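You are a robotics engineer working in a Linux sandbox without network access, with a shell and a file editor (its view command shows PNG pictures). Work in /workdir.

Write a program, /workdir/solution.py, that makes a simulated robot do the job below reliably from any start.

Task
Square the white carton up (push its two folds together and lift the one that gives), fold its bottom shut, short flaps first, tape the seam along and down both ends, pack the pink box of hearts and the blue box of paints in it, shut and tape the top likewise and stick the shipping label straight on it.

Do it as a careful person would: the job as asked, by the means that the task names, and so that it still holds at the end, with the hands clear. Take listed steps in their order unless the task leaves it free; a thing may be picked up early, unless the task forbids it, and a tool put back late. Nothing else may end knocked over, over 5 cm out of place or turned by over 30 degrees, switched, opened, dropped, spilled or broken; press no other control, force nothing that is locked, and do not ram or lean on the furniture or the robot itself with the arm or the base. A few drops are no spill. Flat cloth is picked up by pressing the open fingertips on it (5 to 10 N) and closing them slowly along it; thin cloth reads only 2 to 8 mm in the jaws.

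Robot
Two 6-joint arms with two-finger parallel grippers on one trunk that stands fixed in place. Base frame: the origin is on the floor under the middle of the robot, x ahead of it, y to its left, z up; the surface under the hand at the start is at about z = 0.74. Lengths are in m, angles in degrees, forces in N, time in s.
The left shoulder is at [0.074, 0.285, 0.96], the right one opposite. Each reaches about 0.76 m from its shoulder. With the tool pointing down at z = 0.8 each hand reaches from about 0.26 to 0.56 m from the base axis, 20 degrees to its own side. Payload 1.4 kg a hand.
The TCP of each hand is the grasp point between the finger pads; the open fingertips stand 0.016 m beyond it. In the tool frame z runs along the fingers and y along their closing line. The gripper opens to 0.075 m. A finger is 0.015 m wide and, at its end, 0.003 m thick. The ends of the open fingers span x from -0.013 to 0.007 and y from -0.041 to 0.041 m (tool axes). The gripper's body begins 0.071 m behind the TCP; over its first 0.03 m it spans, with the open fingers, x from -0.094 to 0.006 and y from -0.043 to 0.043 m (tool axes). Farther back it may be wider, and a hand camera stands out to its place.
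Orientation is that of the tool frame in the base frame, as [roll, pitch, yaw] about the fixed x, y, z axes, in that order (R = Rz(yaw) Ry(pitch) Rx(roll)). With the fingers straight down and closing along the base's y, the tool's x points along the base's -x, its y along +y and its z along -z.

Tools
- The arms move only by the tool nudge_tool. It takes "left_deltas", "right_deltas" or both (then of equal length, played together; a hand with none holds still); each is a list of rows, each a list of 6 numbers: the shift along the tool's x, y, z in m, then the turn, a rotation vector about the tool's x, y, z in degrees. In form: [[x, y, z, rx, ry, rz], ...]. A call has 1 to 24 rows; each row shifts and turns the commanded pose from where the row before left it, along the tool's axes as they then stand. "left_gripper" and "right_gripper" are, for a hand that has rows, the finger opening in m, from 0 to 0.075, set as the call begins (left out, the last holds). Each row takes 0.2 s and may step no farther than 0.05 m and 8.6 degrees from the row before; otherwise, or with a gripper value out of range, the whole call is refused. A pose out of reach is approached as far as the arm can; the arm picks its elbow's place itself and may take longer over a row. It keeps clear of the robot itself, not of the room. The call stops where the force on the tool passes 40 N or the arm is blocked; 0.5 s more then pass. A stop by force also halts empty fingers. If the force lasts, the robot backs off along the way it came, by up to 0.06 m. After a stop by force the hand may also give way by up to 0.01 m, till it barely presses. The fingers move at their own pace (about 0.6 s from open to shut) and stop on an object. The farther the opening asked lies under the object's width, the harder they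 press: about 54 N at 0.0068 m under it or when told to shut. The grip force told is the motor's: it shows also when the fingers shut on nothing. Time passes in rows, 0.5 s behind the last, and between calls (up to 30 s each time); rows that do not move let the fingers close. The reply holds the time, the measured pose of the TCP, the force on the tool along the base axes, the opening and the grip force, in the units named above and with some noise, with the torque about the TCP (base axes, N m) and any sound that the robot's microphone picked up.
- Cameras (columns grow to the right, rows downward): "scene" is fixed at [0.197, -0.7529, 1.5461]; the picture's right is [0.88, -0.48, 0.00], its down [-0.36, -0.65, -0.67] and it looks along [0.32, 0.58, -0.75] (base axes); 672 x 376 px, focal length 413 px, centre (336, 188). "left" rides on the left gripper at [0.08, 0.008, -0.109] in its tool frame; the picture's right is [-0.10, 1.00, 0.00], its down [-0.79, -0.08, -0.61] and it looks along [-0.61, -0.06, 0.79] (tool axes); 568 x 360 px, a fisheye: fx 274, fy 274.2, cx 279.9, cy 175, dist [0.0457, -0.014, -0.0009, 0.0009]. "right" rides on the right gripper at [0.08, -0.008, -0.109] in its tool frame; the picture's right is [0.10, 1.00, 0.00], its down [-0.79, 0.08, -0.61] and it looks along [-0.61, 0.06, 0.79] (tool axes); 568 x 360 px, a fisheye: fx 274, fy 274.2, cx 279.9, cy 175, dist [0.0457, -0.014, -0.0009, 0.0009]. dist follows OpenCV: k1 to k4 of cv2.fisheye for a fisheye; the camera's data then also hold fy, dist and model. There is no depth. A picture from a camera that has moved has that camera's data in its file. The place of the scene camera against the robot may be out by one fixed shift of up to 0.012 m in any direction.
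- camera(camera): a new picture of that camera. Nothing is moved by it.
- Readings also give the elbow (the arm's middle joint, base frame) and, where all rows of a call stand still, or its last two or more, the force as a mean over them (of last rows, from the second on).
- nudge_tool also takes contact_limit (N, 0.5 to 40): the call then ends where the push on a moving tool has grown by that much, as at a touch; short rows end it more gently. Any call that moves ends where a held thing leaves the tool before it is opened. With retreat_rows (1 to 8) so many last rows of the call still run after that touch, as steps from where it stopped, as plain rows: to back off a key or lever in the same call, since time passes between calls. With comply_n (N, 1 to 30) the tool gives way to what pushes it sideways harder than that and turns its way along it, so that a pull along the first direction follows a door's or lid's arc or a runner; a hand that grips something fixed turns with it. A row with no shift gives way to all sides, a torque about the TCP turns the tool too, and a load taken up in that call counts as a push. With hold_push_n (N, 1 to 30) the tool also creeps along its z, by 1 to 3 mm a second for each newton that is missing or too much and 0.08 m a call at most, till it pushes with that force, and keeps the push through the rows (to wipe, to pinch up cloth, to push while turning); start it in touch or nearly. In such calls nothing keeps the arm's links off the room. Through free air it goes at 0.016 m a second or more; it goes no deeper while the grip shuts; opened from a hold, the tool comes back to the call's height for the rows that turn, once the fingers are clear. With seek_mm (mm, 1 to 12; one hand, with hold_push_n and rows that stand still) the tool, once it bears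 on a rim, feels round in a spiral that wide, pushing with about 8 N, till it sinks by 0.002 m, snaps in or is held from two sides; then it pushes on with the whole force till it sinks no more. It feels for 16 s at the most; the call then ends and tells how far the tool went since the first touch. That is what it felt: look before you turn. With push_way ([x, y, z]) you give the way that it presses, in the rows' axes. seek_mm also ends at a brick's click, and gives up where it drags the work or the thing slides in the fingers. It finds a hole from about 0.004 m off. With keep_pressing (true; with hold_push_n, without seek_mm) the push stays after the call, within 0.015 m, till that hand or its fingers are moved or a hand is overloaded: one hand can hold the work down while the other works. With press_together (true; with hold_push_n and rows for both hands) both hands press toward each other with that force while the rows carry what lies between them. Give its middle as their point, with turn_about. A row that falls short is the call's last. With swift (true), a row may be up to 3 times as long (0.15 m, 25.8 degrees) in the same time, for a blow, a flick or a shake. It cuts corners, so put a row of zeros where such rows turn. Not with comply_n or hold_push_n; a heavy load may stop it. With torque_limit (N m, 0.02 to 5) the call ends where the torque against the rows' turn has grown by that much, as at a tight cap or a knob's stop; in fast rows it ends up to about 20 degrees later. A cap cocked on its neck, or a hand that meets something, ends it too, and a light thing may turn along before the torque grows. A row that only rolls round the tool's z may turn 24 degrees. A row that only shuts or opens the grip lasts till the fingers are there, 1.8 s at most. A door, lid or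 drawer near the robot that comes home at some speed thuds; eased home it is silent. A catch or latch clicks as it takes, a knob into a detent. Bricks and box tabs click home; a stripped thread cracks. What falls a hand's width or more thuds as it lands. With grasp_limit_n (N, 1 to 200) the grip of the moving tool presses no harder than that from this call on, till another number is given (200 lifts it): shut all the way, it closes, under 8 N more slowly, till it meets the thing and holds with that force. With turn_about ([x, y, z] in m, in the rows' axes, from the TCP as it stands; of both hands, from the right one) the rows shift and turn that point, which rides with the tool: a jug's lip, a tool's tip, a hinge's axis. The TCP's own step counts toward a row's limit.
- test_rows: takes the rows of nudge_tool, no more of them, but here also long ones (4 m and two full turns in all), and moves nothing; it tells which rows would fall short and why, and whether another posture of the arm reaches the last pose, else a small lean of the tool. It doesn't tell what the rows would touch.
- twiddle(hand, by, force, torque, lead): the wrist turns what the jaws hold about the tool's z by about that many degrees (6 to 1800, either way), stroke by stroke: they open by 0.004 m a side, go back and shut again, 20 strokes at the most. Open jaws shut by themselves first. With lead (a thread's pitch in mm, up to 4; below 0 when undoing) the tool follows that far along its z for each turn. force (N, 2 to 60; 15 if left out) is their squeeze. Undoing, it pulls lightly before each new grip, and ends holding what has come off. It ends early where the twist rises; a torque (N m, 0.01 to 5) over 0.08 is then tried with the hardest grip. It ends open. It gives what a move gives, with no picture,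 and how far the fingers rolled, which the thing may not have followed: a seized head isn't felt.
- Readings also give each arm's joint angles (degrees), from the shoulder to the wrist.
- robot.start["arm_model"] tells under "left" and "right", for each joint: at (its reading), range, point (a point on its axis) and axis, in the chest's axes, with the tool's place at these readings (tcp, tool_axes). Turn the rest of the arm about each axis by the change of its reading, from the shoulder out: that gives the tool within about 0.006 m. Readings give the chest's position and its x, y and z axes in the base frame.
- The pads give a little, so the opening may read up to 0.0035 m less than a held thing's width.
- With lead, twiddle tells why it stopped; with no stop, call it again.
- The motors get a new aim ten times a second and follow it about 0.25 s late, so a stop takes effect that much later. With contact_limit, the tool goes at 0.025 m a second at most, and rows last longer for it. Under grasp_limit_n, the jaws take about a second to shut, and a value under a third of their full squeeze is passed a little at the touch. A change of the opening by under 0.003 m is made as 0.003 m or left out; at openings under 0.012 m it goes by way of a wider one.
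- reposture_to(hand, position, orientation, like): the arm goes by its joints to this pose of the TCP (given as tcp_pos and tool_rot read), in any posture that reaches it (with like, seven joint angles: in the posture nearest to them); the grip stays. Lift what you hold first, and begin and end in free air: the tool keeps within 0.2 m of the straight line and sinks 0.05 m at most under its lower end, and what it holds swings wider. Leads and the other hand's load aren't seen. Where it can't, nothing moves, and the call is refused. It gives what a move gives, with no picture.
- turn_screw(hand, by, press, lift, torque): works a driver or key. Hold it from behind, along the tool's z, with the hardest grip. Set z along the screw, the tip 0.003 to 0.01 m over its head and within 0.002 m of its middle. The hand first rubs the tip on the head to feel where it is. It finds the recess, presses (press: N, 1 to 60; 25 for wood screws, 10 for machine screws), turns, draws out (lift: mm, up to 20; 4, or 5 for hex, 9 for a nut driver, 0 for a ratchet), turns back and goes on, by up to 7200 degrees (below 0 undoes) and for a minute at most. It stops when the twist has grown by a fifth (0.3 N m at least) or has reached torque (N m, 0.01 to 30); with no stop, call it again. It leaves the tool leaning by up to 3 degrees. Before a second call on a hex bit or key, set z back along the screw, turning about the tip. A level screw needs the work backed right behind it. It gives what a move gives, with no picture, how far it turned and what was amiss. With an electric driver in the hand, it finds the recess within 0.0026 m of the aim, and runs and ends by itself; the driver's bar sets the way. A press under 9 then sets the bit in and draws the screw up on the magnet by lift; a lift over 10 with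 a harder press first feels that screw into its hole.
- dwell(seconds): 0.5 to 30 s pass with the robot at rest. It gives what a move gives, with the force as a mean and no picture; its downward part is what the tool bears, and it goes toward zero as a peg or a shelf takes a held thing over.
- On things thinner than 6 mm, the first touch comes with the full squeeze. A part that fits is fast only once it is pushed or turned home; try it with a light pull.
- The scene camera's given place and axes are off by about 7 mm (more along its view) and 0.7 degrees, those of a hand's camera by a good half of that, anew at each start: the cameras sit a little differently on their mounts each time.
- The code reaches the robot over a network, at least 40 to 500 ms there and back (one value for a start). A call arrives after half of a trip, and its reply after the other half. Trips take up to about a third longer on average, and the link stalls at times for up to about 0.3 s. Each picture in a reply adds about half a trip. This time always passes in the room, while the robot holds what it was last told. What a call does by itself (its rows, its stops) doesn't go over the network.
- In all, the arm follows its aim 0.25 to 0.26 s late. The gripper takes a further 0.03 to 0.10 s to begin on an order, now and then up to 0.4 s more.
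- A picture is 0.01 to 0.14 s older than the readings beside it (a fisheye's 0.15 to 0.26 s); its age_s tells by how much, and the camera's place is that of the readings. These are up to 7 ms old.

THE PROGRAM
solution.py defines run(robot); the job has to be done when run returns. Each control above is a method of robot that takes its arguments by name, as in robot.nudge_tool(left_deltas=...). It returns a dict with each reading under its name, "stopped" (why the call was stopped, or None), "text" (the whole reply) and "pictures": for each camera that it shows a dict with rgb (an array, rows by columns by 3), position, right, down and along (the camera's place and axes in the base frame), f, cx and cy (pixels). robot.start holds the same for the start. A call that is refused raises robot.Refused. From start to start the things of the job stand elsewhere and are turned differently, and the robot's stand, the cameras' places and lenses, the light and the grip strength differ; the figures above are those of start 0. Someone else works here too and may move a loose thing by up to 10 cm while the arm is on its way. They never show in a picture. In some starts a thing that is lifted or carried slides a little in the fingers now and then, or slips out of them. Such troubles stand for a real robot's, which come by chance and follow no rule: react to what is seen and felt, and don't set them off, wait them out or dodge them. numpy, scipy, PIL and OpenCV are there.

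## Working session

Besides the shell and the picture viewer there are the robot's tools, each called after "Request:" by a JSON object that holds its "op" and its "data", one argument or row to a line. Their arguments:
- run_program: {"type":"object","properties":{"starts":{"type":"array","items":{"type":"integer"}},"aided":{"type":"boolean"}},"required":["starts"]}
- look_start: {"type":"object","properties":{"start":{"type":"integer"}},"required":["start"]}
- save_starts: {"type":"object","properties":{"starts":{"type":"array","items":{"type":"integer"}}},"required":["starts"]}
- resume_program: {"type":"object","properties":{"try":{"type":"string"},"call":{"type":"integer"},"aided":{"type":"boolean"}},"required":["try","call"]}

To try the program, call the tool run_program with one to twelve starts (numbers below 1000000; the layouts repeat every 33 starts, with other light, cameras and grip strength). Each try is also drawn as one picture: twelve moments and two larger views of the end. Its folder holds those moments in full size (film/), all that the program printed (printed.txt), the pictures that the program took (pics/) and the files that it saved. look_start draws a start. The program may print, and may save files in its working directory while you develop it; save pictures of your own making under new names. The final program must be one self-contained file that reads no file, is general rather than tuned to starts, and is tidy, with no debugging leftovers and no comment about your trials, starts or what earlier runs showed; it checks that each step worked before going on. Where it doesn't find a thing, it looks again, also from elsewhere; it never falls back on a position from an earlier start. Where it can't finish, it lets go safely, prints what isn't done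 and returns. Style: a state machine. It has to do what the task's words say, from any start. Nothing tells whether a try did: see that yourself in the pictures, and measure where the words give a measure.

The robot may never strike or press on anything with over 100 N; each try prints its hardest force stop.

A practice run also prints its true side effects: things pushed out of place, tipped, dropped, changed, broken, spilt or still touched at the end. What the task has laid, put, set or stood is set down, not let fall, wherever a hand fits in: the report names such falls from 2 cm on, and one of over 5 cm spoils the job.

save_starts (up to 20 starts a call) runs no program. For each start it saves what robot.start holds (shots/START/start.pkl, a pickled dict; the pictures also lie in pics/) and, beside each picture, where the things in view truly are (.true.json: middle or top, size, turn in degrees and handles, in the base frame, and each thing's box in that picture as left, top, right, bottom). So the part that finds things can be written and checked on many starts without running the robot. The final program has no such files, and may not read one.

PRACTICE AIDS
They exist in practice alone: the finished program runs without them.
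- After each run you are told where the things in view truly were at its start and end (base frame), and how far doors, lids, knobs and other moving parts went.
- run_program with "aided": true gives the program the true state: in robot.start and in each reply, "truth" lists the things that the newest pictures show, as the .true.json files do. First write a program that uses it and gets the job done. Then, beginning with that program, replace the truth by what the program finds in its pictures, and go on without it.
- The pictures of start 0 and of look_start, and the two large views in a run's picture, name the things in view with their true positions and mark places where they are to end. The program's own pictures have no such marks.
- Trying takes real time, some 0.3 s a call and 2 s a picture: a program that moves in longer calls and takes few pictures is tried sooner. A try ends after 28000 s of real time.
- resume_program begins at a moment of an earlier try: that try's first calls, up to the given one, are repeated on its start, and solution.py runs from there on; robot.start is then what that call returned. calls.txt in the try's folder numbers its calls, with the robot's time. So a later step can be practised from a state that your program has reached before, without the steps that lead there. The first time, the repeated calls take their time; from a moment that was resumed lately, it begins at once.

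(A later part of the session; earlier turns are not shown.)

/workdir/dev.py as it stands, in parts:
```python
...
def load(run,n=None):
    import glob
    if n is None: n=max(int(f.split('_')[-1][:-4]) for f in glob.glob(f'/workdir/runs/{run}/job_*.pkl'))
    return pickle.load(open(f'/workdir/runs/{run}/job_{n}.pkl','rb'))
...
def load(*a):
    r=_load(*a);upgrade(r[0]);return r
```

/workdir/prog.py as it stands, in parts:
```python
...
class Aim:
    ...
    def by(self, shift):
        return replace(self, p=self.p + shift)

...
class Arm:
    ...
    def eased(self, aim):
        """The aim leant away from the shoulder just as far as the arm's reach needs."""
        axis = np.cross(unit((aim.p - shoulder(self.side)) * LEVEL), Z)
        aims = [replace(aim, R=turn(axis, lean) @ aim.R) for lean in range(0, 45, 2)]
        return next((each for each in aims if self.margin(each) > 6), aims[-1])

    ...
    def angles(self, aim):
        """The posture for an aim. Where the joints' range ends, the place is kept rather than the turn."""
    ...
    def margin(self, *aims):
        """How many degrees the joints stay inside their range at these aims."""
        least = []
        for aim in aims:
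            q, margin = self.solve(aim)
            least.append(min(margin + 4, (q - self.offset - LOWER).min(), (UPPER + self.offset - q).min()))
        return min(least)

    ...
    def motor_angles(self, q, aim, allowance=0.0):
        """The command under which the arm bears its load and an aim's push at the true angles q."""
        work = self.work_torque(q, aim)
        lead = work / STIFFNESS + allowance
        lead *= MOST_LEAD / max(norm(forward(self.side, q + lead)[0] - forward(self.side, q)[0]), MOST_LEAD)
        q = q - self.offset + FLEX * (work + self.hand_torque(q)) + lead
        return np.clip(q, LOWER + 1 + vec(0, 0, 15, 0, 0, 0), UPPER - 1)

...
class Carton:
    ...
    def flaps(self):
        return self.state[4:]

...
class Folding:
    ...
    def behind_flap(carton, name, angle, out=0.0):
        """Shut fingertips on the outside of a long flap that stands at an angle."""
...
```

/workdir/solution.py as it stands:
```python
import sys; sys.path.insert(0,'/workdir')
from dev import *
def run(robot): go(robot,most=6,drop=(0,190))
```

```bash
cd /workdir && sed -n 330,480p src/b_arms.py; sed -n 128,250p src/a_geometry.py
```

```text
    def grip(self, limit=200, **gaps):
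        stopped = self.send({name: [self.arms[name].command] for name in gaps}, gaps, grasp_limit_n=limit)
        if stopped:
            self.after_stop(stopped, 0)

    def draw_back(self):
        """Draws both hands back from whatever they may touch; empty jaws let go first."""
        for arm in self.arms.values():
            arm.aim, arm.trim = arm.here(), np.zeros(6)
            if arm.adrift:
                self.anchor(arm)
        self.move(self.left.aim, self.right.aim, free=True, still=4,
                  jaws={name: arm.gap + 0.024 for name, arm in self.arms.items()
                        if not arm.load and (arm.gap < 0.012 or arm.squeeze > 2)})
        for arm in self.arms.values():
            if not arm.load and self.room(arm.spheres()) < 0:
                self.step_clear(arm, [arm.aim.back(back) for back in (0.03, 0.06)])
        for arm in 3 * list(self.arms.values()):
            if self.clearance(arm, arm.q) < ELBOW_ROOM:
                self.step_clear(arm, [arm.here().back(back).by(vec(*shift, up)) for back, up, *shift in
                                      product((0, 0.03), (0.01, 0.04), (-0.015, 0, 0.015), (-0.015, 0, 0.015))])

    def step_clear(self, arm, aims):
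        """Takes a hand to that one of some near aims which leaves it the most room, as far as it gets."""
        aims = [aim for aim in aims if arm.margin(aim) > 2]
        if aims:
            room = self.clearance(arm, np.array([arm.angles(aim) for aim in aims]))
            with suppress(Setback):
                self.move(**{arm.name: aims[np.argmax(room)]}, free=True)
            if arm.adrift:
                self.anchor(arm)

    def anchor(self, arm):
        """Makes the commanded pose known again after a row fell short."""
        p, R = arm.reading
        self.call('reposture_to', hand=arm.name, position=p.tolist(),
                  orientation=Rotation.from_matrix(R).as_euler('xyz', degrees=True).tolist())
        arm.command, arm.adrift, arm.aim = (p, R), False, arm.here()

    def room(self, spheres, ignore=()):
        """How far an arm's spheres, from the forearm on, are from the robot's body and from the obstacles."""
        lower = spheres[..., 6:, :]
        blocks = ROBOT_BODY + [block for name, block in self.obstacles.items() if name not in ignore]
        return np.min([(block.distance(lower[..., :3]) - lower[..., 3]).min(-1) for block in blocks], 0)

    def clearance(self, arm, q, ignore=(), other_q=None):
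        apart = sphere_gap(arm.as_read(q), self.other(arm).as_read(other_q)) - ARM_GUARD
        return np.minimum(apart, self.room(arm.spheres(q), ignore))

    def route(self, arm, goal, ignore):
        """Postures that lead round the obstacles to the goal, and how far the way cuts into them."""
        def judge(vias):
            ends = np.broadcast_to([arm.q, goal], (len(vias), 2, 6))
            corners = np.concatenate([ends[:, :1], vias, ends[:, 1:]], 1)
            way = np.linspace(corners[:, :-1], corners[:, 1:], 8, endpoint=False, axis=2).reshape(len(vias), -1, 6)
            gaps, tcp = self.clearance(arm, way, ignore), forward(arm.side, way)[0]
            wanted = np.minimum(ELBOW_ROOM, (at_ends + 0.25 * norm(tcp[:, :, None] - end_points)).min(-1) - 0.004)
            lack = np.maximum(wanted - gaps, 0).max(1)
            length = np.abs(np.diff(corners, axis=1)).max(2).sum(1) / 400 + norm(np.diff(tcp, axis=1)).sum(1) / 2
            return lack, 100 * lack + length + bool(arm.load) * tcp[..., 2].mean(1)

        at_ends = self.clearance(arm, np.array([arm.q, goal]), ignore)
        end_points = forward(arm.side, np.array([arm.q, goal]))[0]
        best, spread = np.linspace(arm.q, goal, 4)[1:3], np.full((2, 6), 22.0)
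        lack = judge(best[None])[0][0]
        if lack == 0:
            return [], 0
        for _ in range(16 if arm.load else 8):
            noise = self.random.normal(size=(60, 2, 6)) + self.random.normal(size=(60, 1, 6))
            vias = np.clip(best + 0.7 * spread * noise, LOWER + vec(90, 45, 35, 10, 15, 10), UPPER - 10)
            vias[0] = best
            lacks, costs = judge(vias)
            elite = np.argsort(costs)[:8]
            best, lack, spread = vias[elite[0]], lacks[elite[0]], 0.5 * spread + 0.5 * vias[elite].std(0)
        return [arm.posture(q) for q in best], lack

    def travel(self, left=None, right=None, jaws=None, ignore=()):
        """Takes the hands through free air, round the known things and each other."""
        goals = {name: aim for name, aim in zip(SIDES, (left, right)) if aim}
        options = dict(free=True, by_joints=True, step=0.045, angle=8, still=3)
        for name in goals:
            if self.arms[name].adrift:
                self.anchor(self.arms[name])
        ends = {name: self.arms[name].angles(aim) for name, aim in goals.items()}
        if len(goals) == 2:
            ways = [np.linspace(arm.q, ends[name], 16) for name, arm in self.arms.items()]
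            gaps = np.minimum(self.clearance(self.left, ways[0], ignore, ways[1]),
                              self.clearance(self.right, ways[1], ignore, ways[0]))
            if gaps.min() >= min(ELBOW_ROOM, gaps[0], gaps[-1]) - 0.002:
                return self.move(**goals, jaws=jaws, **options)

        def blocked(name):
            arm = self.arms[name]
            return -sphere_gap(arm.as_read(ends[name]), self.other(arm).as_read())

        for name in sorted(goals, key=blocked):
            arm = self.arms[name]
            vias, lack = self.route(arm, ends[name], ignore)
            if lack > ELBOW_ROOM:
                raise Setback(f'the {name} hand has no free way')
            self.move(**{name: vias + [goals[name]]}, jaws={name: jaws[name]} if name in (jaws or {}) else None,
                      **options)

    def vantage(self, arm, point, views, way=None):
        """A free posture from which a hand's camera sees a point: along a way, or from another side than the views."""
        q = self.random.uniform(LOWER + vec(75, 50, 30, 12, 20, 12), UPPER - vec(100, 40, 35, 12, 20, 12), (40000, 6))
        p, R = arm.pose(q)
        sight = point - p - R @ arm.mount[0]
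        ray = unit(sight)
        cost = (6 * norm(np.einsum('ni,nij->nj', ray, R) - SIGHT) + 8 * np.abs(norm(sight) - 0.34)
                + 2 * (np.abs(ray[:, 2] + 0.72) if way is None else 2 * norm(ray - way)) + np.abs(q - arm.q).max(1) / 200)
        for view in views:
            cost += 0.8 * np.exp(-4 * norm(ray - unit(point - view.position)) ** 2)
        best = np.argsort(cost)[:300]
        room = self.clearance(arm, q[best])
        return arm.posture(q[best[np.argmin(cost[best] + 100 * np.maximum(0.05 - room, 0))]])

    def look(self, camera):
        picture = self.robot.camera(camera=camera)['pictures'][camera]
        view = View(camera, picture, np.vstack([arm.spheres() for arm in self.arms.values()]))
        view.balance(self.gains.get(camera, 1))
        if camera in self.arms:
            arm = self.arms[camera]
            R = view.axes @ arm.given_mount[1].T
            view.read = inverse(arm.side, view.position - R @ arm.given_mount[0], R)[0]
        self.place(view)
        return view

    def balance(self, views):
        """Learns each camera's colour cast from the palest parts of its pictures, and takes it out."""
        for camera in {view.camera for view in views}:
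            own = [view for view in views if view.camera == camera]
            gains = PAPER / np.median([view.palest() for view in own], 0)
            self.gains[camera] = self.gains.get(camera, 1) * gains
            for view in own:
                view.balance(gains)

    def place(self, view):
        """Gives a view its calibrated pose."""
        if view.camera in self.arms:
            arm = self.arms[view.camera]
            view.q = arm.true_angles(view.read)
            p, R = arm.pose(view.q)
            view.position, view.axes = p + R @ arm.mount[0], R @ arm.mount[1]
        elif self.scene_pose:
            view.position, view.axes = self.scene_pose
        trials = np.vstack([best, np.clip(best + spread * random.normal(size=(40, len(start))), low, high)])
        costs = [cost(trial) for trial in trials]
        elite = trials[np.argsort(costs)[:7]]
        best, spread = elite[0], 0.65 * spread + 0.35 * elite.std(0)
    return best, min(costs)


def beads(start, end, radius, count):
    """A row of spheres (x, y, z, radius)."""
    return np.c_[np.linspace(start, end, count), np.full(count, radius)]


def placed(spheres, p, R):
    """Spheres given in the frame (p, R), in the base frame; p and R may be stacks."""
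    middles = spheres[..., :3] @ np.swapaxes(R, -1, -2) + p[..., None, :]
    return np.concatenate([middles, np.broadcast_to(spheres[..., 3:], middles[..., :1].shape)], -1)


# ---------------------------------------------------------------- kinematics

SIDES = {'left': 1, 'right': -1}
LOWER = vec(-148, -88, 2, -88, 2, -118)
UPPER = vec(173, 118, 175, 88, 178, 118)
UPPER_ARM, FOREARM, ELBOW_STEP, WRIST_LINK = 0.264, 0.245, 0.06, 0.074
WRIST_TO_TCP = vec(0.044, 0, 0.1663)
TIP = vec(-0.003, 0, 0.016)
OPEN = 0.075
ROBOT_BODY = [Block(vec(-0.05, 0, 0.45), vec(0.4, 0.9, 0.8)), Block(vec(-0.045, 0, 1.3), vec(0.14, 0.14, 1)),
              *(Block(vec(0.06, 0.3 * side, 0.8), vec(0.19, 0.2, 0.3)) for side in SIDES.values())]


def shoulder(side):
    return vec(0.06, 0.3 * side, 0.96)


def linkage(side, q):
    """Joint points, joint axes, TCP and tool orientation for joint angles q (or a stack of them)."""
    q1, q2, q3, q4, q5, q6 = np.moveaxis(np.asarray(q, float)[..., None], -2, 0)
    out = cos(q1) * X - side * sin(q1) * Y
    across, up = np.cross(Z, out), np.broadcast_to(Z, out.shape)

    def pitched(angle):
        return cos(angle) * out - sin(angle) * up, sin(angle) * out + cos(angle) * up

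    fore, fore_up = pitched(q2 + q3 - 90)
    link, link_up = pitched(q2 + q3 + q4 - 90)
    yaw, roll = side * (q5 - 90), -side * q6
    z, y = cos(yaw) * link + sin(yaw) * across, cos(yaw) * across - sin(yaw) * link
    R = np.stack([sin(roll) * y - cos(roll) * link_up, cos(roll) * y + sin(roll) * link_up, z], -1)
    base = shoulder(side) + 0.02 * out
    elbow = base + UPPER_ARM * pitched(q2)[1]
    knuckle = elbow + FOREARM * fore + ELBOW_STEP * fore_up
    wrist = knuckle + WRIST_LINK * link
    points = np.stack([base - 0.02 * out, base, elbow, knuckle, wrist, wrist], -2)
    axes = np.stack([-side * up, across, across, across, side * link_up, -side * z], -2)
    return points, axes, wrist + R @ WRIST_TO_TCP, R


def forward(side, q):
    return linkage(side, q)[2:]


def inverse(side, p, R):
    """Joint angles for a TCP pose, and how many degrees they are inside their range (below 0: outside)."""
    wrist = p - R @ WRIST_TO_TCP - shoulder(side)
    bearing = azimuth(wrist)
    out, across = heading(bearing), heading(bearing + 90)
    x, y, z = R.T
    pitch = wrap(np.degrees(np.arctan2(-z[2], z @ out)) - 90) + 90
    yaw = np.degrees(np.arcsin(np.clip(z @ across, -1, 1)))
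    roll = np.degrees(np.arctan2(x @ across, y @ across))
    ahead, above = wrist @ out - 0.02 - WRIST_LINK * cos(pitch), wrist[2] + WRIST_LINK * sin(pitch)
    span, fore = np.hypot(ahead, above), np.hypot(FOREARM, ELBOW_STEP)
    bend = np.arccos(np.clip((span ** 2 - UPPER_ARM ** 2 - fore ** 2) / (2 * UPPER_ARM * fore), -1, 1))
    q2 = np.degrees(np.arctan2(ahead, above) - np.arctan2(fore * np.sin(bend), UPPER_ARM + fore * np.cos(bend)))
    q3 = np.degrees(bend + np.arctan2(ELBOW_STEP, FOREARM))
    q = vec(-side * bearing, q2, q3, pitch - q2 - q3 + 90, 90 + side * yaw, -side * roll)
    return q, min((q - LOWER).min(), (UPPER - q).min(), 500 * (UPPER_ARM + fore - span))


def jacobian(side, q, point):
    """Shift of a point on the hand and turn of the hand, for a radian of each joint."""
    points, axes = linkage(side, q)[:2]
    return np.vstack([np.cross(axes, point - points).T, axes.T])


def hand_spheres(gap):
    parts = [beads((-0.044, 0, -0.11), (-0.044, 0, -0.17), 0.036, 3),
             beads((-0.004, -0.036, -0.074), (-0.004, 0.036, -0.074), 0.015, 4),
             beads((0.01, 0, -0.125), (0.07, 0, -0.12), 0.008, 4), [(0.087, 0, -0.118, 0.024)]]
    for sign in (1, -1):
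        y = sign * gap / 2
        parts += [beads((0, y + sign * 0.002, 0.010), (0, y + sign * 0.005, -0.026), 0.008, 5),
                  beads((-0.001, y + sign * 0.008, -0.041), (-0.001, y + sign * 0.012, -0.057), 0.013, 2),
                  beads((-0.012, y + sign * 0.003, -0.002), (-0.065, y + sign * 0.008, -0.06), 0.008, 7),
                  beads((-0.016, y + sign * 0.007, -0.03), (-0.03, y + sign * 0.01, -0.056), 0.013, 3),
                  beads((-0.016, sign * 0.026, -0.09), (-0.076, sign * 0.026, -0.086), 0.021, 3)]
    return np.vstack(parts)


def arm_spheres(side, q, hand):
    """Spheres that cover an arm, with those of the hand given in the tool frame."""
    points, axes, p, R = linkage(side, q)
    _, base, elbow, knuckle, wrist, _ = np.moveaxis(points, -2, 0)
    back, fore = side * axes[..., 4, :], unit(knuckle - elbow)
    up = np.cross(fore, axes[..., 2, :])
    housing, sideways = elbow + 0.03 * fore + 0.052 * up, 0.022 * axes[..., 2, :]
    links = [(base, elbow, 0.04, 6), (elbow - sideways, housing - sideways, 0.043, 2),
             (elbow + sideways, housing + sideways, 0.043, 2),
             (elbow + 0.055 * fore + 0.072 * up, knuckle + 0.012 * up, 0.055, 6),
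             (knuckle + 0.03 * back, wrist + 0.065 * back, 0.037, 3), (wrist, wrist, 0.037, 1)]
    parts = []
    for start, end, radius, count in links:
        middles = np.linspace(start, end, count, axis=-2)
        parts.append(np.concatenate([middles, np.full_like(middles[..., :1], radius)], -1))
    return np.concatenate(parts + [placed(hand, p, R)], -2)


def sphere_gap(a, b):
    """The least gap between two sets of spheres; either may be a stack."""
    square = ((a[..., :3] ** 2).sum(-1)[..., :, None] + (b[..., :3] ** 2).sum(-1)[..., None, :]
              - 2 * a[..., :3] @ np.swapaxes(b[..., :3], -1, -2))
    return (np.sqrt(np.maximum(square, 0)) - a[..., :, None, 3] - b[..., None, :, 3]).min((-1, -2))
```

```bash
cd /workdir && cat src/i_opening.py | sed -n 150,244p; W=300 ./lg 284 288 103_start58 | grep -v "fit "; W=300 ./lg 340 343 103_start58 | grep -v "fit "; W=300 ./lg 436 439 103_start58 | grep -v "fit ";  W=300 ./lg 503 510 103_start58 | grep -v "fit "; grep -h "leeway" runs/103_start58/log.txt
```

```text
        rig.move(left=stop.by(0.03 * Z - 0.02 * u), free=True)
        return tube

    def over_bend(self, tube):
        """Leans the tube over so far that it springs back square. The right jaws straddle its upper corner."""
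        rig, u, start = self.rig, tube.u, tube.state[3]
        hinge, gap, tilt = at_height(tube.at(HALF_LENGTH - CARD / 2), TABLE + CARD / 2), 0.05, 30

        def corner(angle, out=0.0, press=0.0):
            behind = gap * (cos(tilt) + sin(tilt) * cos(max(angle, 60)) / sin(max(angle, 60)))
            p = hinge + SPAN * (cos(angle) * u + sin(angle) * Z) + (CARD / 2 + out - behind) * u
            return Aim(p + (0.006 * (press == 0) + out) * Z, tool(tube.state[2] + 180, tilt, 90), TIP + gap / 2 * Y,
                       -press * Z)

        stop = self.stop(tube, 50, 0.006)
        rig.travel(stop.by(0.04 * Z - 0.02 * u), corner(start, 0.035), jaws={'left': 0, 'right': gap})
        stop = self.set_down(left=stop)[0].pushing(-3 * Z)
        rig.move(right=corner(start, 0.008))
        for angles in np.array_split(np.linspace(start, 108, 12), 3):
            rig.move(right=[corner(angle) for angle in angles], gain=0.5, step=0.015)
        rig.move(right=corner(110, press=3), gain=0.3)
        rig.move(left=[stop.pushing(ZERO).by(up * Z - out * u) for up, out in ((0.006, 0.012), (0.09, 0.125))], free=True)
        for angle in (120, 130, 137):
            rig.move(right=corner(angle, press=3), gain=0.4, step=0.012)
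        rig.move(right=[corner(angle) for angle in (125, 110, 95, 80)] + [corner(76, 0.04)], free=True, step=0.02)
        return replace(tube, state=np.r_[tube.state[:3], 84, ALL_UP])

    def suited(self, arm, middles, axes, poses):
        """Poses of the clamp, changed as little as an arm needs on a way; they turn the carton just as far."""
        def changed(first_dip, last_dip, splay, roll):
            dips = np.linspace(first_dip, last_dip, len(poses))
            return poses + np.c_[dips, np.full(len(poses), splay), roll - dips]

        def cost(change):
            aims = [clamp(arm.side, middles[k], axes[k], *pose) for k, pose in enumerate(changed(*change))
                    if k in (0, 1, len(poses) // 2, len(poses) - 2, len(poses) - 1)]
            room = self.rig.room(arm.spheres(np.array([arm.solve(aim)[0] for aim in aims]), 0), ['carton']).min()
            return max(11 - arm.margin(*aims), 0) / 4 + 100 * max(0.008 - room, 0) + norm(change / reach) / 2

        reach = vec(35, 35, 4, 50)
        poses = changed(*refine(cost, np.zeros(4), -reach, reach, self.rig.random)[0])
        if arm.margin(*(clamp(arm.side, *place, *pose) for *place, pose in zip(middles, axes, poses))) < -5:
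            raise Setback('the carton is out of reach')
        return poses

    def tumble(self, carton, grasp, poses, goal, height, lift):
        """Lifts the carton by its end walls, turns it through poses of the clamp, and sets it down as the goal."""
        rig, landing, last = self.rig, at_height(goal.state, height), len(poses) + 1
        shares = np.r_[0, np.linspace(0, 1, len(poses)), 1][:, None]
        middles, axes = grasp + shares * (landing - grasp), unit(carton.u + shares * (goal.u - carton.u))
        middles[1:last, 2] = height + lift
        poses = {name: self.suited(arm, middles, axes, np.vstack([poses[0], poses, poses[-1]]))
                 for name, arm in rig.arms.items()}

        def both(k, out, force=0.0, up=0.0, splay=0.0):
            return {name: clamp(side, middles[k] + up * Z, axes[k], *poses[name][k] + splay * Y, out, force)
                    for name, side in SIDES.items()}

        rig.travel(**both(0, 0.025, up=0.01, splay=10), jaws=dict.fromkeys(SIDES, 0))
        rig.move(**both(0, 0.01), times=2)
        for force in (3, 7):
            rig.move(**both(0, 0, force), gain=0)
        out = norm(self.left.point() - self.right.point()) / 2 - HALF_LENGTH
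        if abs(out) > 0.012:
            raise Setback('the carton is not between the hands')
        self.scene.carton_to_be = goal
        rig.move(**both(1, out, 7), gain=0, step=0.015)
        for first in range(2, last, 5):
            rig.move(**in_step(*(both(k, out, 7) for k in range(first, min(first + 5, last)))), gain=0, step=0.015)
        for up in (0.012, -0.008):
            rig.move(**both(last, out, 7, up), gain=0, step=0.015)
        rig.move(**both(last, 0.01), free=True)
        rig.move(**in_step(both(last, 0.03), both(last, 0.05, up=0.03, splay=12)), free=True)
        self.scene.carton_to_be = carton
        self.scene.note_carton(goal)
        return goal

    def stand_up(self, tube):
        """Stands the lying tube on its top flaps, which point away from the robot."""
        place = self.closing_place('bottom up')
        if place[0] > self.turning_place()[0] + 0.02:
            place = self.turning_place() - 0.04 * Y
        return self.tumble(tube, at_height(tube.at(HALF_WIDTH * cos(tube.state[3])), TABLE + HALF_WIDTH),
                           np.linspace(LYING_CLAMP, (65, 15, 61), 11), Carton('bottom up', np.r_[place, tube.state[3:]]),
                           TABLE + SHEET[1] / 2 + 0.002, 0.042)

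    def turn_over(self, carton):
        return self.tumble(carton, carton.at(0, 0, -0.07), np.linspace((37, 15, 10), (70, 15, 153), 21),
                           Carton('upright', np.r_[self.packing_place(), 90, ALL_UP]), TABLE + 0.073, 0.082)

    def shift(self, carton, place):
        lying = carton.stance == 'lying'
        grasp = carton.at(0, 0, -HALF_WIDTH if lying else -0.03)
        return self.tumble(carton, grasp, np.full((2, 3), LYING_CLAMP if lying else (65, 15, 95)),
                           replace(carton, state=np.r_[place, carton.state[3:]]), grasp[2], 0.014)
#284 roll:2468 r e[7 3 12] 2d F[-1 0 0] R7 g22 L58/5 H[44 -16 -5][-48 2 2] BW=90 Bb=90 Fb=90 Lb=90 Rb=90 |363 -69 861 y-86 t90
#285 roll:2468 r e[-1 7 0] 2d F[0 1 -1] R6 g22 L45/5 H[46 -16 -5][-48 2 2] BW=90 Bb=90 Fb=90 Lb=90 Rb=90 |363 -69 861 y-86 t90
#286 roll:2468 r e[3 -3 0] 1d F[-1 1 -3] R0 g22 L78/9 H[52 -19 -8][-40 -2 2] BW=90 Bb=90 Fb=90 Lb=90 Rb=90 |363 -69 861 y-86 t90 >> ['heard: rip','stopped in row 8 (right hand): the arm was blocked; the commanded pose is now the measured one']
#287 roll:2468 l e[1 -2 8] 0d F[0 0 2] R5 g44 L80/7 r e[1 -4 1] 1d F[8 4 -10] R1 g22 L67/9 H[53 -18 -8][-40 -2 2] BW=90 Bb=90 Fb=90 Lb=90 Rb=90 |363 -69 861 y-86 t90 >> ['stopped in row 12 (right hand): the arm was blocked; the commanded pose is now the measured one']
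!! SETBACK Setback stopped in row 12 (right hand): the arm was blocked; the commanded pose is now the measured one [('tape',2809),('lay',2527),('up_right_wall',2484),('roll',2468),('move',543),('after_stop',566),('move',543),('after_stop',569)]
== #287 542s recover
#288 draw_back:591 l e[-2 3 -4] 1d F[0 0 1] R3 g44 r e[0 0 -7] 1d F[1 0 1] R5 g22 L54/7 H[46 -16 -6][-47 0 2] BW=90 Bb=90 Fb=90 Lb=90 Rb=90 |364 -69 861 y-86 t90
#340 roll:2468 r e[5 5 13] 2d F[1 1 -1] R6 g22 L58/5 H[44 -15 -9][-48 2 6] BW=90 Bb=90 Fb=90 Lb=90 Rb=90 |356 -70 861 y-85 t90
#341 roll:2468 r e[0 7 -1] 1d F[-1 0 0] R5 g22 L46/5 H[45 -16 -9][-47 2 6] BW=90 Bb=90 Fb=90 Lb=90 Rb=90 |356 -70 861 y-85 t90
#342 roll:2468 r e[3 -2 0] 1d F[-1 1 -3] R1 g22 L77/9 H[52 -18 -13][-40 -1 5] BW=90 Bb=90 Fb=90 Lb=90 Rb=90 Bt=2 |356 -70 861 y-85 t90 >> ['heard: rip','stopped in row 8 (right hand): the arm was blocked; the commanded pose is now the measured one']
#343 roll:2468 l e[1 -2 8] 1d F[0 0 1] R4 g44 L80/8 r e[0 -3 0] 1d F[6 4 -9] R2 g22 L68/10 H[52 -19 -13][-40 -1 6] BW=90 Bb=90 Fb=90 Lb=90 Rb=90 Bt=2 |356 -70 861 y-85 t90 >> ['stopped in row 12 (right hand): the arm was blocked; the commanded pose is now the measured one']
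!! SETBACK Setback stopped in row 12 (right hand): the arm was blocked; the commanded pose is now the measured one [('tape',2809),('lay',2527),('up_right_wall',2484),('roll',2468),('move',543),('after_stop',566),('move',543),('after_stop',569)]
== #343 658s recover
#436 roll:2468 r e[6 1 11] 2d F[1 1 -1] R7 g22 L59/5 H[50 -16 -10][-42 2 7] BW=90 Bb=90 Fb=90 Lb=90 Rb=90 |359 -70 861 y-85 t90
#437 roll:2468 r e[-2 8 0] 2d F[2 1 -2] R5 g22 L48/6 H[51 -15 -11][-41 3 6] BW=90 Bb=90 Fb=90 Lb=90 Rb=90 |359 -70 861 y-85 t90
#438 roll:2468 r e[5 -1 5] 2d F[0 1 -4] R1 g22 L82/10 H[58 -18 -14][-34 -1 6] BW=90 Bb=90 Fb=90 Lb=90 Rb=90 Ft=-2 |360 -70 861 y-85 t90 >> ['heard: rip','stopped in row 8 (right hand): the arm was blocked; the commanded pose is now the measured one']
#439 roll:2468 l e[1 4 8] 1d F[0 1 1] R5 g44 L74/6 r e[4 -1 6] 1d F[5 3 -7] R1 g22 L64/10 H[57 -19 -15][-34 -1 6] BW=90 Bb=90 Fb=90 Lb=90 Rb=90 Ft=-2 |360 -70 861 y-85 t90 >> ['stopped in row 11 (right hand): the arm was blocked; the commanded pose is now the measured one']
!! SETBACK Setback stopped in row 11 (right hand): the arm was blocked; the commanded pose is now the measured one [('tape',2809),('lay',2527),('up_right_wall',2484),('roll',2468),('move',543),('after_stop',566),('move',543),('after_stop',569)]
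== #439 855s recover
#503 roll:2468 r e[2 7 8] 2d F[2 2 -2] R6 g22 L53/5 H[42 -16 -13][-50 2 4] BW=90 Bb=90 Fb=90 Lb=90 Rb=90 Bt=2 Ft=-2 |360 -72 861 y-85 t90
#504 roll:2468 r e[7 2 13] 3d F[3 2 -2] R6 g22 L55/5 H[41 -15 -13][-51 4 4] BW=90 Bb=90 Fb=90 Lb=90 Rb=90 Bt=2 Ft=-2 |360 -72 861 y-85 t90
#505 roll:2468 r e[-2 6 -3] 1d F[2 1 -2] R5 g22 L48/6 H[41 -15 -14][-50 2 3] BW=90 Bb=90 Fb=90 Lb=90 Rb=90 Bt=2 Ft=-2 |360 -72 861 y-85 t90
#506 roll:2468 r e[2 -5 -2] 1d F[0 1 -4] R1 g22 L75/9 H[48 -18 -16][-43 -1 3] BW=90 Bb=90 Fb=90 Lb=90 Rb=90 Bt=3 Ft=-2 |361 -72 861 y-85 t90 >> ['heard: rip','stopped in row 8 (right hand): the arm was blocked; the commanded pose is now the measured one']
#507 roll:2468 l e[0 5 4] 1d F[0 -1 -12] R14 g44 L74/5 r e[-1 -6 -5] 1d F[1 1 -11] R3 g22 L51/9 H[47 -18 -16][-45 -2 4] BW=90 Bb=90 Fb=90 Lb=90 Rb=90 Bt=3 Ft=-2 |361 -72 861 y-85 t90
#508 roll:2468 r e[1 5 -5] 1d F[0 1 -11] R6 g22 L57/8 H[47 -18 -16][-44 -2 3] BW=90 Bb=90 Fb=90 Lb=90 Rb=90 Bt=3 Ft=-2 |361 -72 861 y-85 t90 >> ['heard: rip']
#509 along_seam:2489 l e[-3 1 -6] 1d F[0 1 2] R3 g44 BW=90 Bb=90 Fb=90 Lb=90 Rb=90 Bt=3 Ft=-2 |360 -72 861 y-85 t90
   leeway 3.04 slant 9 pitch 81 hold [-0.014 -0.003  0.003] [ 0.36 -0.29 -0.89]
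   leeway 3.00 slant 11 pitch 81 hold [-0.023 -0.017  0.003] [ 0.3  -0.39 -0.87]
   leeway 2.67 slant 12 pitch 81 hold [-0.023 -0.001  0.003] [ 0.36 -0.28 -0.89]
   leeway 2.72 slant 12 pitch 80 hold [-0.04  -0.007  0.003] [ 0.24 -0.3  -0.92]
```

```bash
cd /workdir && grep -h "blocked" runs/09[3-9]*/log.txt runs/10*/log.txt | grep -v SETBACK | sed 's/BW=[^|]*|//; s/the commanded pose is now the measured one//' | cut -c1-260; echo; for d in runs/10[0-3]*; do grep -h "heard: rip" $d/log.txt | grep "roll:" | awk -v d=$d '{for(i=1;i<=NF;i++) if($i ~ /^L[0-9]+\//) printf "%s ",$i} END{print d}' | cut -c1-150; done | tail -32
```

```text
#241 403s up_right_wall/roll:2391 r e[1 -3 -2] 1d F[-2 0 -2] R1 g22 L76/9 H[47 -21 -15][-45 -4 2] 367 -69 861 y-86 t90 >> ['heard: rip', 'stopped in row 8 (right hand): the arm was blocked; ']
#471 870s up_right_wall/roll:2391 r e[3 -3 -2] 1d F[-2 0 -2] R1 g22 L73/9 H[50 -22 -10][-44 -4 -6] 517 -69 792 y-84 t90 >> ['heard: rip', 'stopped in row 8 (right hand): the arm was blocked; ']
#273 499s lay/up_right_wall:2397 r e[-16 -5 -2] 5d F[3 2 -6] R3 g34 L52/16 H[54 5 -12][-36 6 19] 382 -70 861 y-86 t90 >> ['stopped in row 10 (right hand): the arm was blocked; ']
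#274 502s lay/up_right_wall:2397 l e[7 -5 10] 1d F[0 0 2] R5 g44 L83/9 r e[0 -3 -3] 1d F[-3 0 -1] R3 g34 H[55 5 -11][-35 5 19] 382 -70 861 y-86 t90 >> ['stopped in row 12 (right hand): the arm was blocked; ']
#275 505s recover/draw_back:579 l e[8 -6 6] 3d F[0 0 0] R1 g44 r e[-1 0 -10] 2d F[0 0 -4] R2 g34 L53/7 H[55 5 -11][-36 6 20] 383 -71 861 y-86 t90 >> ['stopped in row 6 (right hand): the arm was blocked; ']
#276 507s recover/draw_back:579 l e[8 -6 8] 3d F[0 0 1] R1 g44 r e[-2 0 8] 1d F[-1 0 -5] R2 g34 L54/6 H[55 5 -12][-34 5 20] 383 -71 861 y-86 t90 >> ['stopped in row 4 (right hand): the arm was blocked; ']
#277 509s recover/draw_back:579 l e[3 -2 2] 1d F[0 0 0] R2 g44 r e[0 0 -8] 1d F[0 0 -4] R3 g34 L52/7 H[56 5 -12][-35 6 19] 383 -71 861 y-86 t90 >> ['stopped in row 6 (right hand): the arm was blocked; ']
#278 511s recover/draw_back:579 l e[3 -2 3] 1d F[0 0 0] R2 g44 r e[-2 0 6] 1d F[5 0 -5] R3 g34 L48/7 H[55 5 -11][-35 5 19] 383 -71 861 y-86 t90 >> ['stopped in row 4 (right hand): the arm was blocked; ']
#279 513s recover/draw_back:579 l e[2 -1 1] 0d F[0 0 0] R1 g44 r e[0 -1 -10] 2d F[0 0 -4] R3 g34 L54/7 H[55 6 -11][-35 6 20] 383 -71 861 y-86 t90 >> ['stopped in row 6 (right hand): the arm was blocked; ']
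#280 515s recover/draw_back:579 l e[2 -1 1] 1d F[0 0 1] R2 g44 r e[-1 0 9] 2d F[5 0 -5] R2 g34 L45/6 H[56 6 -12][-34 6 19] 383 -71 861 y-86 t90 >> ['stopped in row 4 (right hand): the arm was blocked; ']
#309 588s rake/go:1714 r e[12 -1 18] 5d F[3 0 -4] R1 g0 L96/11 378 -60 861 y-82 t90 >> ['stopped in row 11 (right hand): the arm was blocked (hand on something outside); ']
#310 591s rake/go:1714 l e[-2 1 -1] 0d F[3 1 -5] R0 g75 r e[12 -1 19] 4d F[-2 0 3] R3 g0 L100/11 378 -60 861 y-82 t90 >> ['stopped in row 6 (right hand): the arm was blocked (hand on something outside); ']
#281 502s up_right_wall/roll:2468 r e[1 -2 -2] 1d F[-1 1 -4] R1 g22 L74/10 H[49 -16 -12][-42 2 8] 366 -63 861 y-89 t90 >> ['heard: rip', 'stopped in row 8 (right hand): the arm was blocked; ']
#286 538s up_right_wall/roll:2468 r e[3 -3 0] 1d F[-1 1 -3] R0 g22 L78/9 H[52 -19 -8][-40 -2 2] 363 -69 861 y-86 t90 >> ['heard: rip', 'stopped in row 8 (right hand): the arm was blocked; ']
#287 542s up_right_wall/roll:2468 l e[1 -2 8] 0d F[0 0 2] R5 g44 L80/7 r e[1 -4 1] 1d F[8 4 -10] R1 g22 L67/9 H[53 -18 -8][-40 -2 2] 363 -69 861 y-86 t90 >> ['stopped in row 12 (right hand): the arm was blocked; ']
#342 654s up_right_wall/roll:2468 r e[3 -2 0] 1d F[-1 1 -3] R1 g22 L77/9 H[52 -18 -13][-40 -1 5] 356 -70 861 y-85 t90 >> ['heard: rip', 'stopped in row 8 (right hand): the arm was blocked; ']
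#343 658s up_right_wall/roll:2468 l e[1 -2 8] 1d F[0 0 1] R4 g44 L80/8 r e[0 -3 0] 1d F[6 4 -9] R2 g22 L68/10 H[52 -19 -13][-40 -1 6] 356 -70 861 y-85 t90 >> ['stopped in row 12 (right hand): the arm was blocked; ']
#438 851s up_right_wall/roll:2468 r e[5 -1 5] 2d F[0 1 -4] R1 g22 L82/10 H[58 -18 -14][-34 -1 6] 360 -70 861 y-85 t90 >> ['heard: rip', 'stopped in row 8 (right hand): the arm was blocked; ']
#439 855s up_right_wall/roll:2468 l e[1 4 8] 1d F[0 1 1] R5 g44 L74/6 r e[4 -1 6] 1d F[5 3 -7] R1 g22 L64/10 H[57 -19 -15][-34 -1 6] 360 -70 861 y-85 t90 >> ['stopped in row 11 (right hand): the arm was blocked; ']
#506 994s up_right_wall/roll:2468 r e[2 -5 -2] 1d F[0 1 -4] R1 g22 L75/9 H[48 -18 -16][-43 -1 3] 361 -72 861 y-85 t90 >> ['heard: rip', 'stopped in row 8 (right hand): the arm was blocked; ']

runs/100_start46
L65/6 L67/8 L70/8 L74/9 L63/10 L57/9 L48/7 L57/7 L59/8 L60/8 L74/8 L66/9 L66/9 L57/8 runs/101_start48
L61/6 L62/8 L65/8 L72/8 L62/9 L58/8 L49/7 L59/7 L60/8 L60/8 L67/10 L63/9 L49/7 runs/101_start49
L65/6 L68/7 L70/7 L74/9 L62/9 L56/8 L46/7 L56/7 L59/8 L59/8 L70/8 L64/10 L63/9 L50/8 runs/101_start51
runs/101_start52
L64/6 L65/7 L67/7 L71/9 L62/8 L56/7 L46/6 L52/6 L56/8 L57/8 L68/7 L59/7 L63/8 L45/6 runs/101_start53
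L63/6 L65/8 L67/8 L76/9 L61/9 L57/8 L48/7 L61/8 L61/9 L62/8 L73/9 L59/8 L63/9 L53/8 runs/101_start54
runs/101_start55
runs/101_start56
L62/7 L62/8 L63/8 L71/8 L62/9 L57/8 L48/7 L41/4 L58/7 L58/6 L61/7 L72/8 L61/9 L62/9 L51/7 runs/101_start57
runs/101_start58
L64/7 L64/9 L66/9 L74/11 L63/11 L59/10 L50/9 L60/8 L56/8 L61/8 L69/10 L59/11 L60/11 L50/10 runs/101_start59
L64/7 L66/8 L68/8 L75/10 L65/9 L59/8 L49/7 L57/7 L56/7 L58/8 L74/7 L63/9 L63/9 L49/6 runs/101_start68
runs/102_start46
L64/6 L67/7 L69/6 L66/7 L60/7 L57/6 L50/4 L62/7 L65/8 L51/5 L54/5 L61/7 L51/6 runs/103_start50
L68/7 L67/8 L67/8 L72/9 L60/9 L53/8 L45/7 L64/7 L62/8 L46/4 L69/8 L54/8 L44/7 runs/103_start52
runs/103_start55
L65/6 L66/7 L70/7 L74/10 L57/9 L51/8 L42/6 L64/8 L65/8 L70/8 L59/8 L61/9 L51/7 runs/103_start56
L78/9 L65/7 L67/9 L68/9 L77/9 L64/9 L67/9 L82/10 L64/7 L65/8 L67/9 L75/9 L57/8 L52/8 L43/7 runs/103_start58
L65/7 L68/8 L70/8 L73/8 L67/8 L61/8 L50/7 runs/103_start59
L66/6 L68/7 L69/7 L70/9 L62/9 L57/8 L47/7 L65/6 L69/7 L69/7 L70/8 L62/9 L57/9 L46/6 L63/7 L63/7 L64/8 L77/11 L62/10 L55/9 L43/7 runs/103_start60
L65/7 L68/9 L69/9 L74/9 L61/8 L55/8 L46/7 L40/5 L59/6 L61/8 L61/8 L70/7 L61/8 L63/9 L54/7 runs/103_start61
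L60/6 L63/8 L65/7 L71/9 L63/9 L58/9 L49/7 L70/7 L73/9 L61/9 L45/6 runs/103_start62
L66/7 L68/8 L68/8 L76/9 L65/9 L59/9 L50/7 L59/7 L60/8 L60/8 L70/9 L61/9 L60/9 L50/7 L44/6 runs/103_start63
L61/6 L61/8 L64/8 L74/8 L69/9 L66/8 L58/8 L46/5 L69/8 L48/5 L60/9 L49/7 L64/8 L59/8 L61/8 L76/9 L63/8 L57/8 L47/6 runs/103_start64
L63/7 L67/8 L68/8 L77/9 L65/8 L58/8 L49/6 L58/8 L60/8 L61/9 L67/6 L59/7 L62/8 L52/7 runs/103_start65
```

```bash
cd /workdir && cat dryrun.py | head -90; cat > t48.py <<'E'
from dev import *
for run,n in (('103_start55',249),('103_start50',230),('103_start52',224),('103_start58',226)):
    job,st,T=load(run,n)
    f=job.folding;c=job.scene.carton;print(run,c.state,'offs',job.right.offset,job.left.offset)
    start=min(c.flaps[2:].min(),40)
    for name,arm in job.rig.arms.items():
      for a in ((start,0.016,0.035),(start,0.012,0),(60,0,0),(92,0,0),(45,0.05,0)):
        aim0=f.behind_flap(c,name,a[0],a[1]).by(a[2]*Z);aim=arm.eased(aim0)
        q=arm.angles(aim);print(name,a,aim.p,'m0 %.0f m %.0f'%(arm.margin(aim0),arm.margin(aim)),q.round(0),arm.motor_angles(q,aim).round(0))
E
python3 t48.py; ls runs/103_start55 | head -30; sed -n 248,258p runs/103_start55/calls.txt | cut -c1-300
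```

```text
"kinematic dry run over true layouts"
from prog import *
import prog,pickle,lay,sys,time
np.set_printoptions(precision=3,suppress=True,linewidth=200)
F=pickle.load(open('found.pkl','rb'))
def layout(s):
    k=[r for r in F if r.endswith(f'start{s}')]
    if k: return F[k[0]]
    T=lay.load(s);c=T.get('white carton') or dict(centre=[0.47,-0.12,0],yaw=-100);tp={'sheet':vec(*(c['centre']+0.07*heading(c['yaw']))[:2],c['yaw'])}
    for n,k in(('pink box','pink box of hearts'),('blue box','blue box of paints'),('label','shipping label')): tp[n]=vec(*T[k]['centre'][:2],T[k]['yaw']+90)
    g=T.get('red tape gun') or dict(centre=[c['centre'][0]+0.05,c['centre'][1]-0.35,0],yaw=10)
    tp['gun']=vec(*(g['centre']+turn(Z,g['yaw'])@vec(-0.057,-0.016,0))[:2],g['yaw'])
    fr=min(0.35,tp['label'][0]-0.36)
    return tp,(fr,min(0.54,tp['label'][1]+0.35)),Block(vec(fr+0.5,-0.2,TABLE),vec(0.14,0.44,0.54))
class Dry(Rig):
    worst=[]
    def send(s,poses,jaws,**k):
        rows={n:np.array([inverse(SIDES[n],*P)[0] for P in poses[n][::2]]) for n in poses}
        for n in poses:
            a=s.arms[n];a.q=a.angles(a.aim);a.p,a.R=a.pose(a.q);a.command=a.reading=(a.p,a.R)
        for n,g in jaws.items(): s.arms[n].gap=max(g,0.05 if k.get('grasp_limit_n')==15 else 0.021*('grasp_limit_n' in k))
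        import traceback
        fr=[f for f in traceback.extract_stack() if f.filename.endswith('prog.py') and f.name not in('send','move','travel','grip','go','roll','<genexpr>')][-1]
        for n in poses:
            a=s.arms[n];sp=(a.spheres()[None] if a.aim.force.any() else a.spheres(np.vstack([rows[n][1:],a.q])))[:,6:];o={k:(b.distance(sp[...,:3])-sp[...,3]).min() for k,b in s.obstacles.items() if k not in('carton','sheet')}
            o['table']+=0.012;o['arm']=sphere_gap(a.spheres(),s.other(a).spheres())-0.02
            s.log.append((f'{fr.name}:{fr.lineno}',n[0],a.margin(a.aim),o))
def make(s):
    class R: start=pickle.load(open(f'shots/{s}/start.pkl','rb'))
    job=Job(R);job.rig.__class__=Dry;job.rig.log=[];tp,tb,lf=layout(s);sc=job.scene;sc.front,sc.left_end=tb
    for n,p in tp.items(): sc.note(n,p)
    job.rig.obstacles['leaflet']=lf
    prog.Taping.cut=lambda s,a:s.rig.move(right=s.roller(a-0.05,0.11,26),free=True)
    sc.find=lambda n,*a,**k: sc.places[n]
    def measure(e,*a,**k): sc.note_carton(e[0]);return e[0]
    sc.surveyed=True;sc.in_carton=lambda n,a:sc.packed.append(n) or True;sc.views_of_ends=lambda v:[];sc.look_again=lambda *a:[];prog.shades=lambda *a:0;job.labelling.on_feeder=lambda:False;job.labelling.on_carton=lambda:(0,0);prog.tape_lengths=lambda c,v:vec(.05,.2,.05)
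    sc.measure=measure
    return job
def report(job,skip=()):
    L=job.rig.log;m=min(L,key=lambda l:l[2]);o=f'margin {m[2]:.0f} {m[1]} {m[0]}'
    for k in sorted({k for l in L for k in l[3]}):
        c=[l for l in L if k in l[3] and not any(l[0].startswith(a) and k.startswith(b) for a,b in skip)]
        if not c: continue
        m=min(c,key=lambda l:l[3][k])
        if m[3][k]<0.010: o+=f' | {k} {m[3][k]*1e3:.0f} {m[1]} {m[0]}'
    return o
if __name__=='__main__':
  for s in map(int,sys.argv[2:]) if sys.argv[2:] else range(33):
    job=make(s);st='clear_work_place';seq=[];t=time.time()
    try:
        while st and st!=sys.argv[1] and len(seq)<60: seq.append(st);st=job.enter(st)
    except Setback as e: print('SETBACK',st,e)
    P=job.scene.places
    print(s,'%.0fs'%(time.time()-t),seq.count('clear_work_place')-1,seq.count('place_sheet')-1,np.round([job.scene.front,job.scene.left_end],2),*(P[k].round(2) for k in('sheet','pink box','blue box')),report(job,[('seize','pink'),('seize','blue'),('seize','gun'),('','table'),('peel','label')]))
103_start55 [  0.455  -0.045 -82.295  87.185  84.43   85.24   21.333  29.996] offs [-0.464  0.568 -0.006  6.183 -0.044 -3.426] [-0.263  0.397 -0.044 -1.062 -0.941 -0.224]
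left (np.float64(21.332795116538357), 0.016, 0.035) [ 0.384 -0.049  1.003] m0 54 m 54 [ 36.  16.  91.  32.  55. -33.] [ 36.  16.  90.  32.  56. -32.]
left (np.float64(21.332795116538357), 0.012, 0) [ 0.388 -0.049  0.967] m0 54 m 54 [ 36.  18.  97.  24.  55. -33.] [ 36.  17.  97.  25.  56. -33.]
left (60, 0, 0) [ 0.425 -0.034  0.942] m0 51 m 51 [ 31.  24.  93.  24.  52. -37.] [ 30.  25.  94.  26.  57. -38.]
left (92, 0, 0) [ 0.433 -0.016  0.915] m0 49 m 49 [ 28.  26.  97.  20.  50. -40.] [ 29.  27.  98.  25.  54. -40.]
left (45, 0.05, 0) [ 0.382 -0.047  0.988] m0 54 m 54 [ 36.  16.  94.  28.  55. -33.] [ 36.  15.  94.  29.  56. -33.]
right (np.float64(21.332795116538357), 0.016, 0.035) [ 0.525 -0.04   1.003] m0 -3 m 8 [ 17.  50.  35.  81.  38. -75.] [ 17.  49.  35.  74.  38. -72.]
right (np.float64(21.332795116538357), 0.012, 0) [ 0.522 -0.041  0.967] m0 11 m 11 [ 17.  50.  41.  78.  39. -75.] [ 18.  49.  41.  71.  39. -72.]
right (60, 0, 0) [ 0.484 -0.056  0.942] m0 29 m 29 [ 17.  37.  70.  63.  39. -76.] [ 17.  37.  71.  61.  41. -72.]
right (92, 0, 0) [ 0.476 -0.073  0.915] m0 34 m 34 [ 15.  35.  79.  58.  39. -79.] [ 15.  36.  80.  52.  43. -75.]
right (45, 0.05, 0) [ 0.527 -0.043  0.988] m0 -2 m 8 [ 17.  52.  33.  82.  38. -76.] [ 17.  51.  33.  76.  38. -72.]
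103_start50 [  0.438  -0.062 -81.534  87.27   85.159  84.445  29.127  19.977] offs [ 0.613  0.359  0.326 -1.858  2.142 -1.9  ] [-0.662  0.33   0.122  3.501 -1.256  1.685]
left (np.float64(19.97694413414475), 0.016, 0.035) [ 0.366 -0.067  1.003] m0 59 m 59 [ 41.  12.  96.  28.  59. -27.] [ 42.  11.  96.  24.  60. -29.]
left (np.float64(19.97694413414475), 0.012, 0) [ 0.37  -0.067  0.967] m0 58 m 58 [ 41.  14. 102.  20.  59. -28.] [ 42.  13. 102.  16.  60. -29.]
left (60, 0, 0) [ 0.409 -0.051  0.942] m0 55 m 55 [ 36.  20. 100.  19.  55. -32.] [ 36.  21. 100.  17.  61. -35.]
left (92, 0, 0) [ 0.416 -0.034  0.915] m0 53 m 53 [ 33.  21. 104.  15.  54. -35.] [ 34.  22. 105.  16.  57. -36.]
left (45, 0.05, 0) [ 0.366 -0.065  0.988] m0 58 m 58 [ 41.  12.  99.  25.  59. -27.] [ 42.  11.  99.  21.  60. -29.]
right (np.float64(19.97694413414475), 0.016, 0.035) [ 0.51  -0.056  1.003] m0 -11 m 9 [ 14.  48.  40.  77.  36. -80.] [ 14.  47.  39.  79.  34. -78.]
right (np.float64(19.97694413414475), 0.012, 0) [ 0.507 -0.057  0.967] m0 -1 m 6 [ 15.  53.  38.  80.  38. -80.] [ 14.  52.  38.  82.  36. -78.]
right (60, 0, 0) [ 0.468 -0.073  0.942] m0 18 m 18 [ 14.  40.  65.  68.  38. -81.] [ 14.  41.  66.  74.  39. -78.]
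right (92, 0, 0) [ 0.461 -0.09   0.915] m0 23 m 23 [ 12.  39.  74.  64.  38. -84.] [ 12.  40.  75.  66.  40. -82.]
right (45, 0.05, 0) [ 0.511 -0.059  0.988] m0 -10 m 8 [ 14.  50.  39.  78.  37. -80.] [ 14.  49.  39.  80.  35. -78.]
103_start52 [  0.446  -0.062 -88.082  90.751  84.264  84.502  27.898  30.889] offs [-0.4    0.192  0.572  3.08  -0.001  2.759] [ 0.316  0.3   -0.135 -2.061 -0.506 -1.189]
left (np.float64(27.898447529627493), 0.016, 0.035) [ 0.382 -0.059  1.003] m0 49 m 49 [ 36.  20.  85.  37.  52. -38.] [ 36.  19.  85.  38.  52. -37.]
left (np.float64(27.898447529627493), 0.012, 0) [ 0.385 -0.059  0.966] m0 50 m 50 [ 36.  21.  92.  29.  52. -38.] [ 36.  21.  92.  31.  52. -37.]
left (60, 0, 0) [ 0.418 -0.048  0.942] m0 48 m 48 [ 32.  27.  88.  29.  49. -42.] [ 31.  28.  89.  31.  54. -41.]
left (92, 0, 0) [ 0.427 -0.031  0.915] m0 46 m 46 [ 30.  29.  92.  26.  48. -45.] [ 30.  31.  93.  31.  51. -43.]
left (45, 0.05, 0) [ 0.374 -0.057  0.988] m0 51 m 51 [ 37.  18.  91.  32.  52. -37.] [ 37.  18.  91.  34.  52. -36.]
right (np.float64(27.898447529627493), 0.016, 0.035) [ 0.51  -0.065  1.003] m0 15 m 15 [ 15.  42.  48.  75.  40. -69.] [ 15.  42.  47.  71.  40. -72.]
right (np.float64(27.898447529627493), 0.012, 0) [ 0.507 -0.065  0.966] m0 26 m 26 [ 15.  39.  62.  64.  40. -69.] [ 16.  39.  61.  61.  40. -72.]
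right (60, 0, 0) [ 0.474 -0.076  0.942] m0 37 m 37 [ 15.  30.  81.  54.  40. -70.] [ 16.  31.  81.  55.  42. -72.]
right (92, 0, 0) [ 0.465 -0.092  0.915] m0 37 m 37 [ 13.  29.  89.  49.  39. -72.] [ 13.  31.  89.  47.  43. -75.]
right (45, 0.05, 0) [ 0.518 -0.067  0.988] m0 16 m 16 [ 14.  44.  48.  73.  40. -70.] [ 15.  43.  48.  70.  39. -73.]
103_start58 [  0.444  -0.063 -86.322  91.702  85.172  85.559  28.224  32.437] offs [-0.619 -0.215 -0.252 -3.82  -2.038 -3.575] [ 0.252  0.638  0.172 -0.088  1.595 -3.775]
left (np.float64(28.224473634744022), 0.016, 0.035) [ 0.38  -0.062  1.003] m0 50 m 50 [ 38.  17.  90.  33.  54. -34.] [ 38.  16.  90.  33.  52. -31.]
left (np.float64(28.224473634744022), 0.012, 0) [ 0.384 -0.062  0.966] m0 50 m 50 [ 38.  18.  97.  25.  53. -35.] [ 37.  17.  96.  25.  52. -31.]
left (60, 0, 0) [ 0.416 -0.05   0.942] m0 47 m 47 [ 34.  24.  94.  25.  51. -39.] [ 33.  24.  95.  25.  54. -36.]
left (92, 0, 0) [ 0.424 -0.033  0.915] m0 46 m 46 [ 31.  25.  98.  21.  49. -41.] [ 31.  27.  99.  25.  51. -38.]
left (45, 0.05, 0) [ 0.372 -0.06   0.988] m0 50 m 50 [ 39.  15.  96.  29.  54. -34.] [ 38.  14.  95.  28.  52. -30.]
right (np.float64(28.224473634744022), 0.016, 0.035) [ 0.508 -0.064  1.003] m0 -7 m 9 [ 14.  46.  42.  76.  38. -73.] [ 14.  46.  42.  79.  40. -70.]
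right (np.float64(28.224473634744022), 0.012, 0) [ 0.505 -0.064  0.966] m0 11 m 11 [ 14.  47.  47.  73.  39. -73.] [ 15.  47.  47.  77.  41. -70.]
right (60, 0, 0) [ 0.473 -0.076  0.942] m0 23 m 23 [ 14.  36.  70.  61.  39. -74.] [ 15.  38.  72.  69.  43. -70.]
right (92, 0, 0) [ 0.464 -0.093  0.915] m0 28 m 28 [ 12.  35.  79.  56.  39. -77.] [ 12.  37.  80.  61.  45. -73.]
right (45, 0.05, 0) [ 0.517 -0.066  0.988] m0 -5 m 10 [ 13.  48.  42.  74.  38. -74.] [ 14.  48.  42.  78.  40. -71.]
calls.txt
film
film.png
job_0.pkl
job_110.pkl
job_134.pkl
job_152.pkl
job_172.pkl
job_190.pkl
job_212.pkl
job_229.pkl
job_249.pkl
job_269.pkl
job_279.pkl
job_286.pkl
job_293.pkl
job_30.pkl
job_301.pkl
job_309.pkl
job_317.pkl
job_325.pkl
job_327.pkl
job_48.pkl
job_66.pkl
job_79.pkl
log.txt
pics
printed.txt
solution.py
views.pkl
248 437.3 s camera
249 437.5 s camera
250 443.3 s nudge_tool
251 448.6 s nudge_tool
252 450.0 s nudge_tool
253 451.9 s nudge_tool
254 453.5 s nudge_tool
255 455.2 s nudge_tool
256 456.8 s nudge_tool
257 459.6 s nudge_tool
258 459.7 s camera
```

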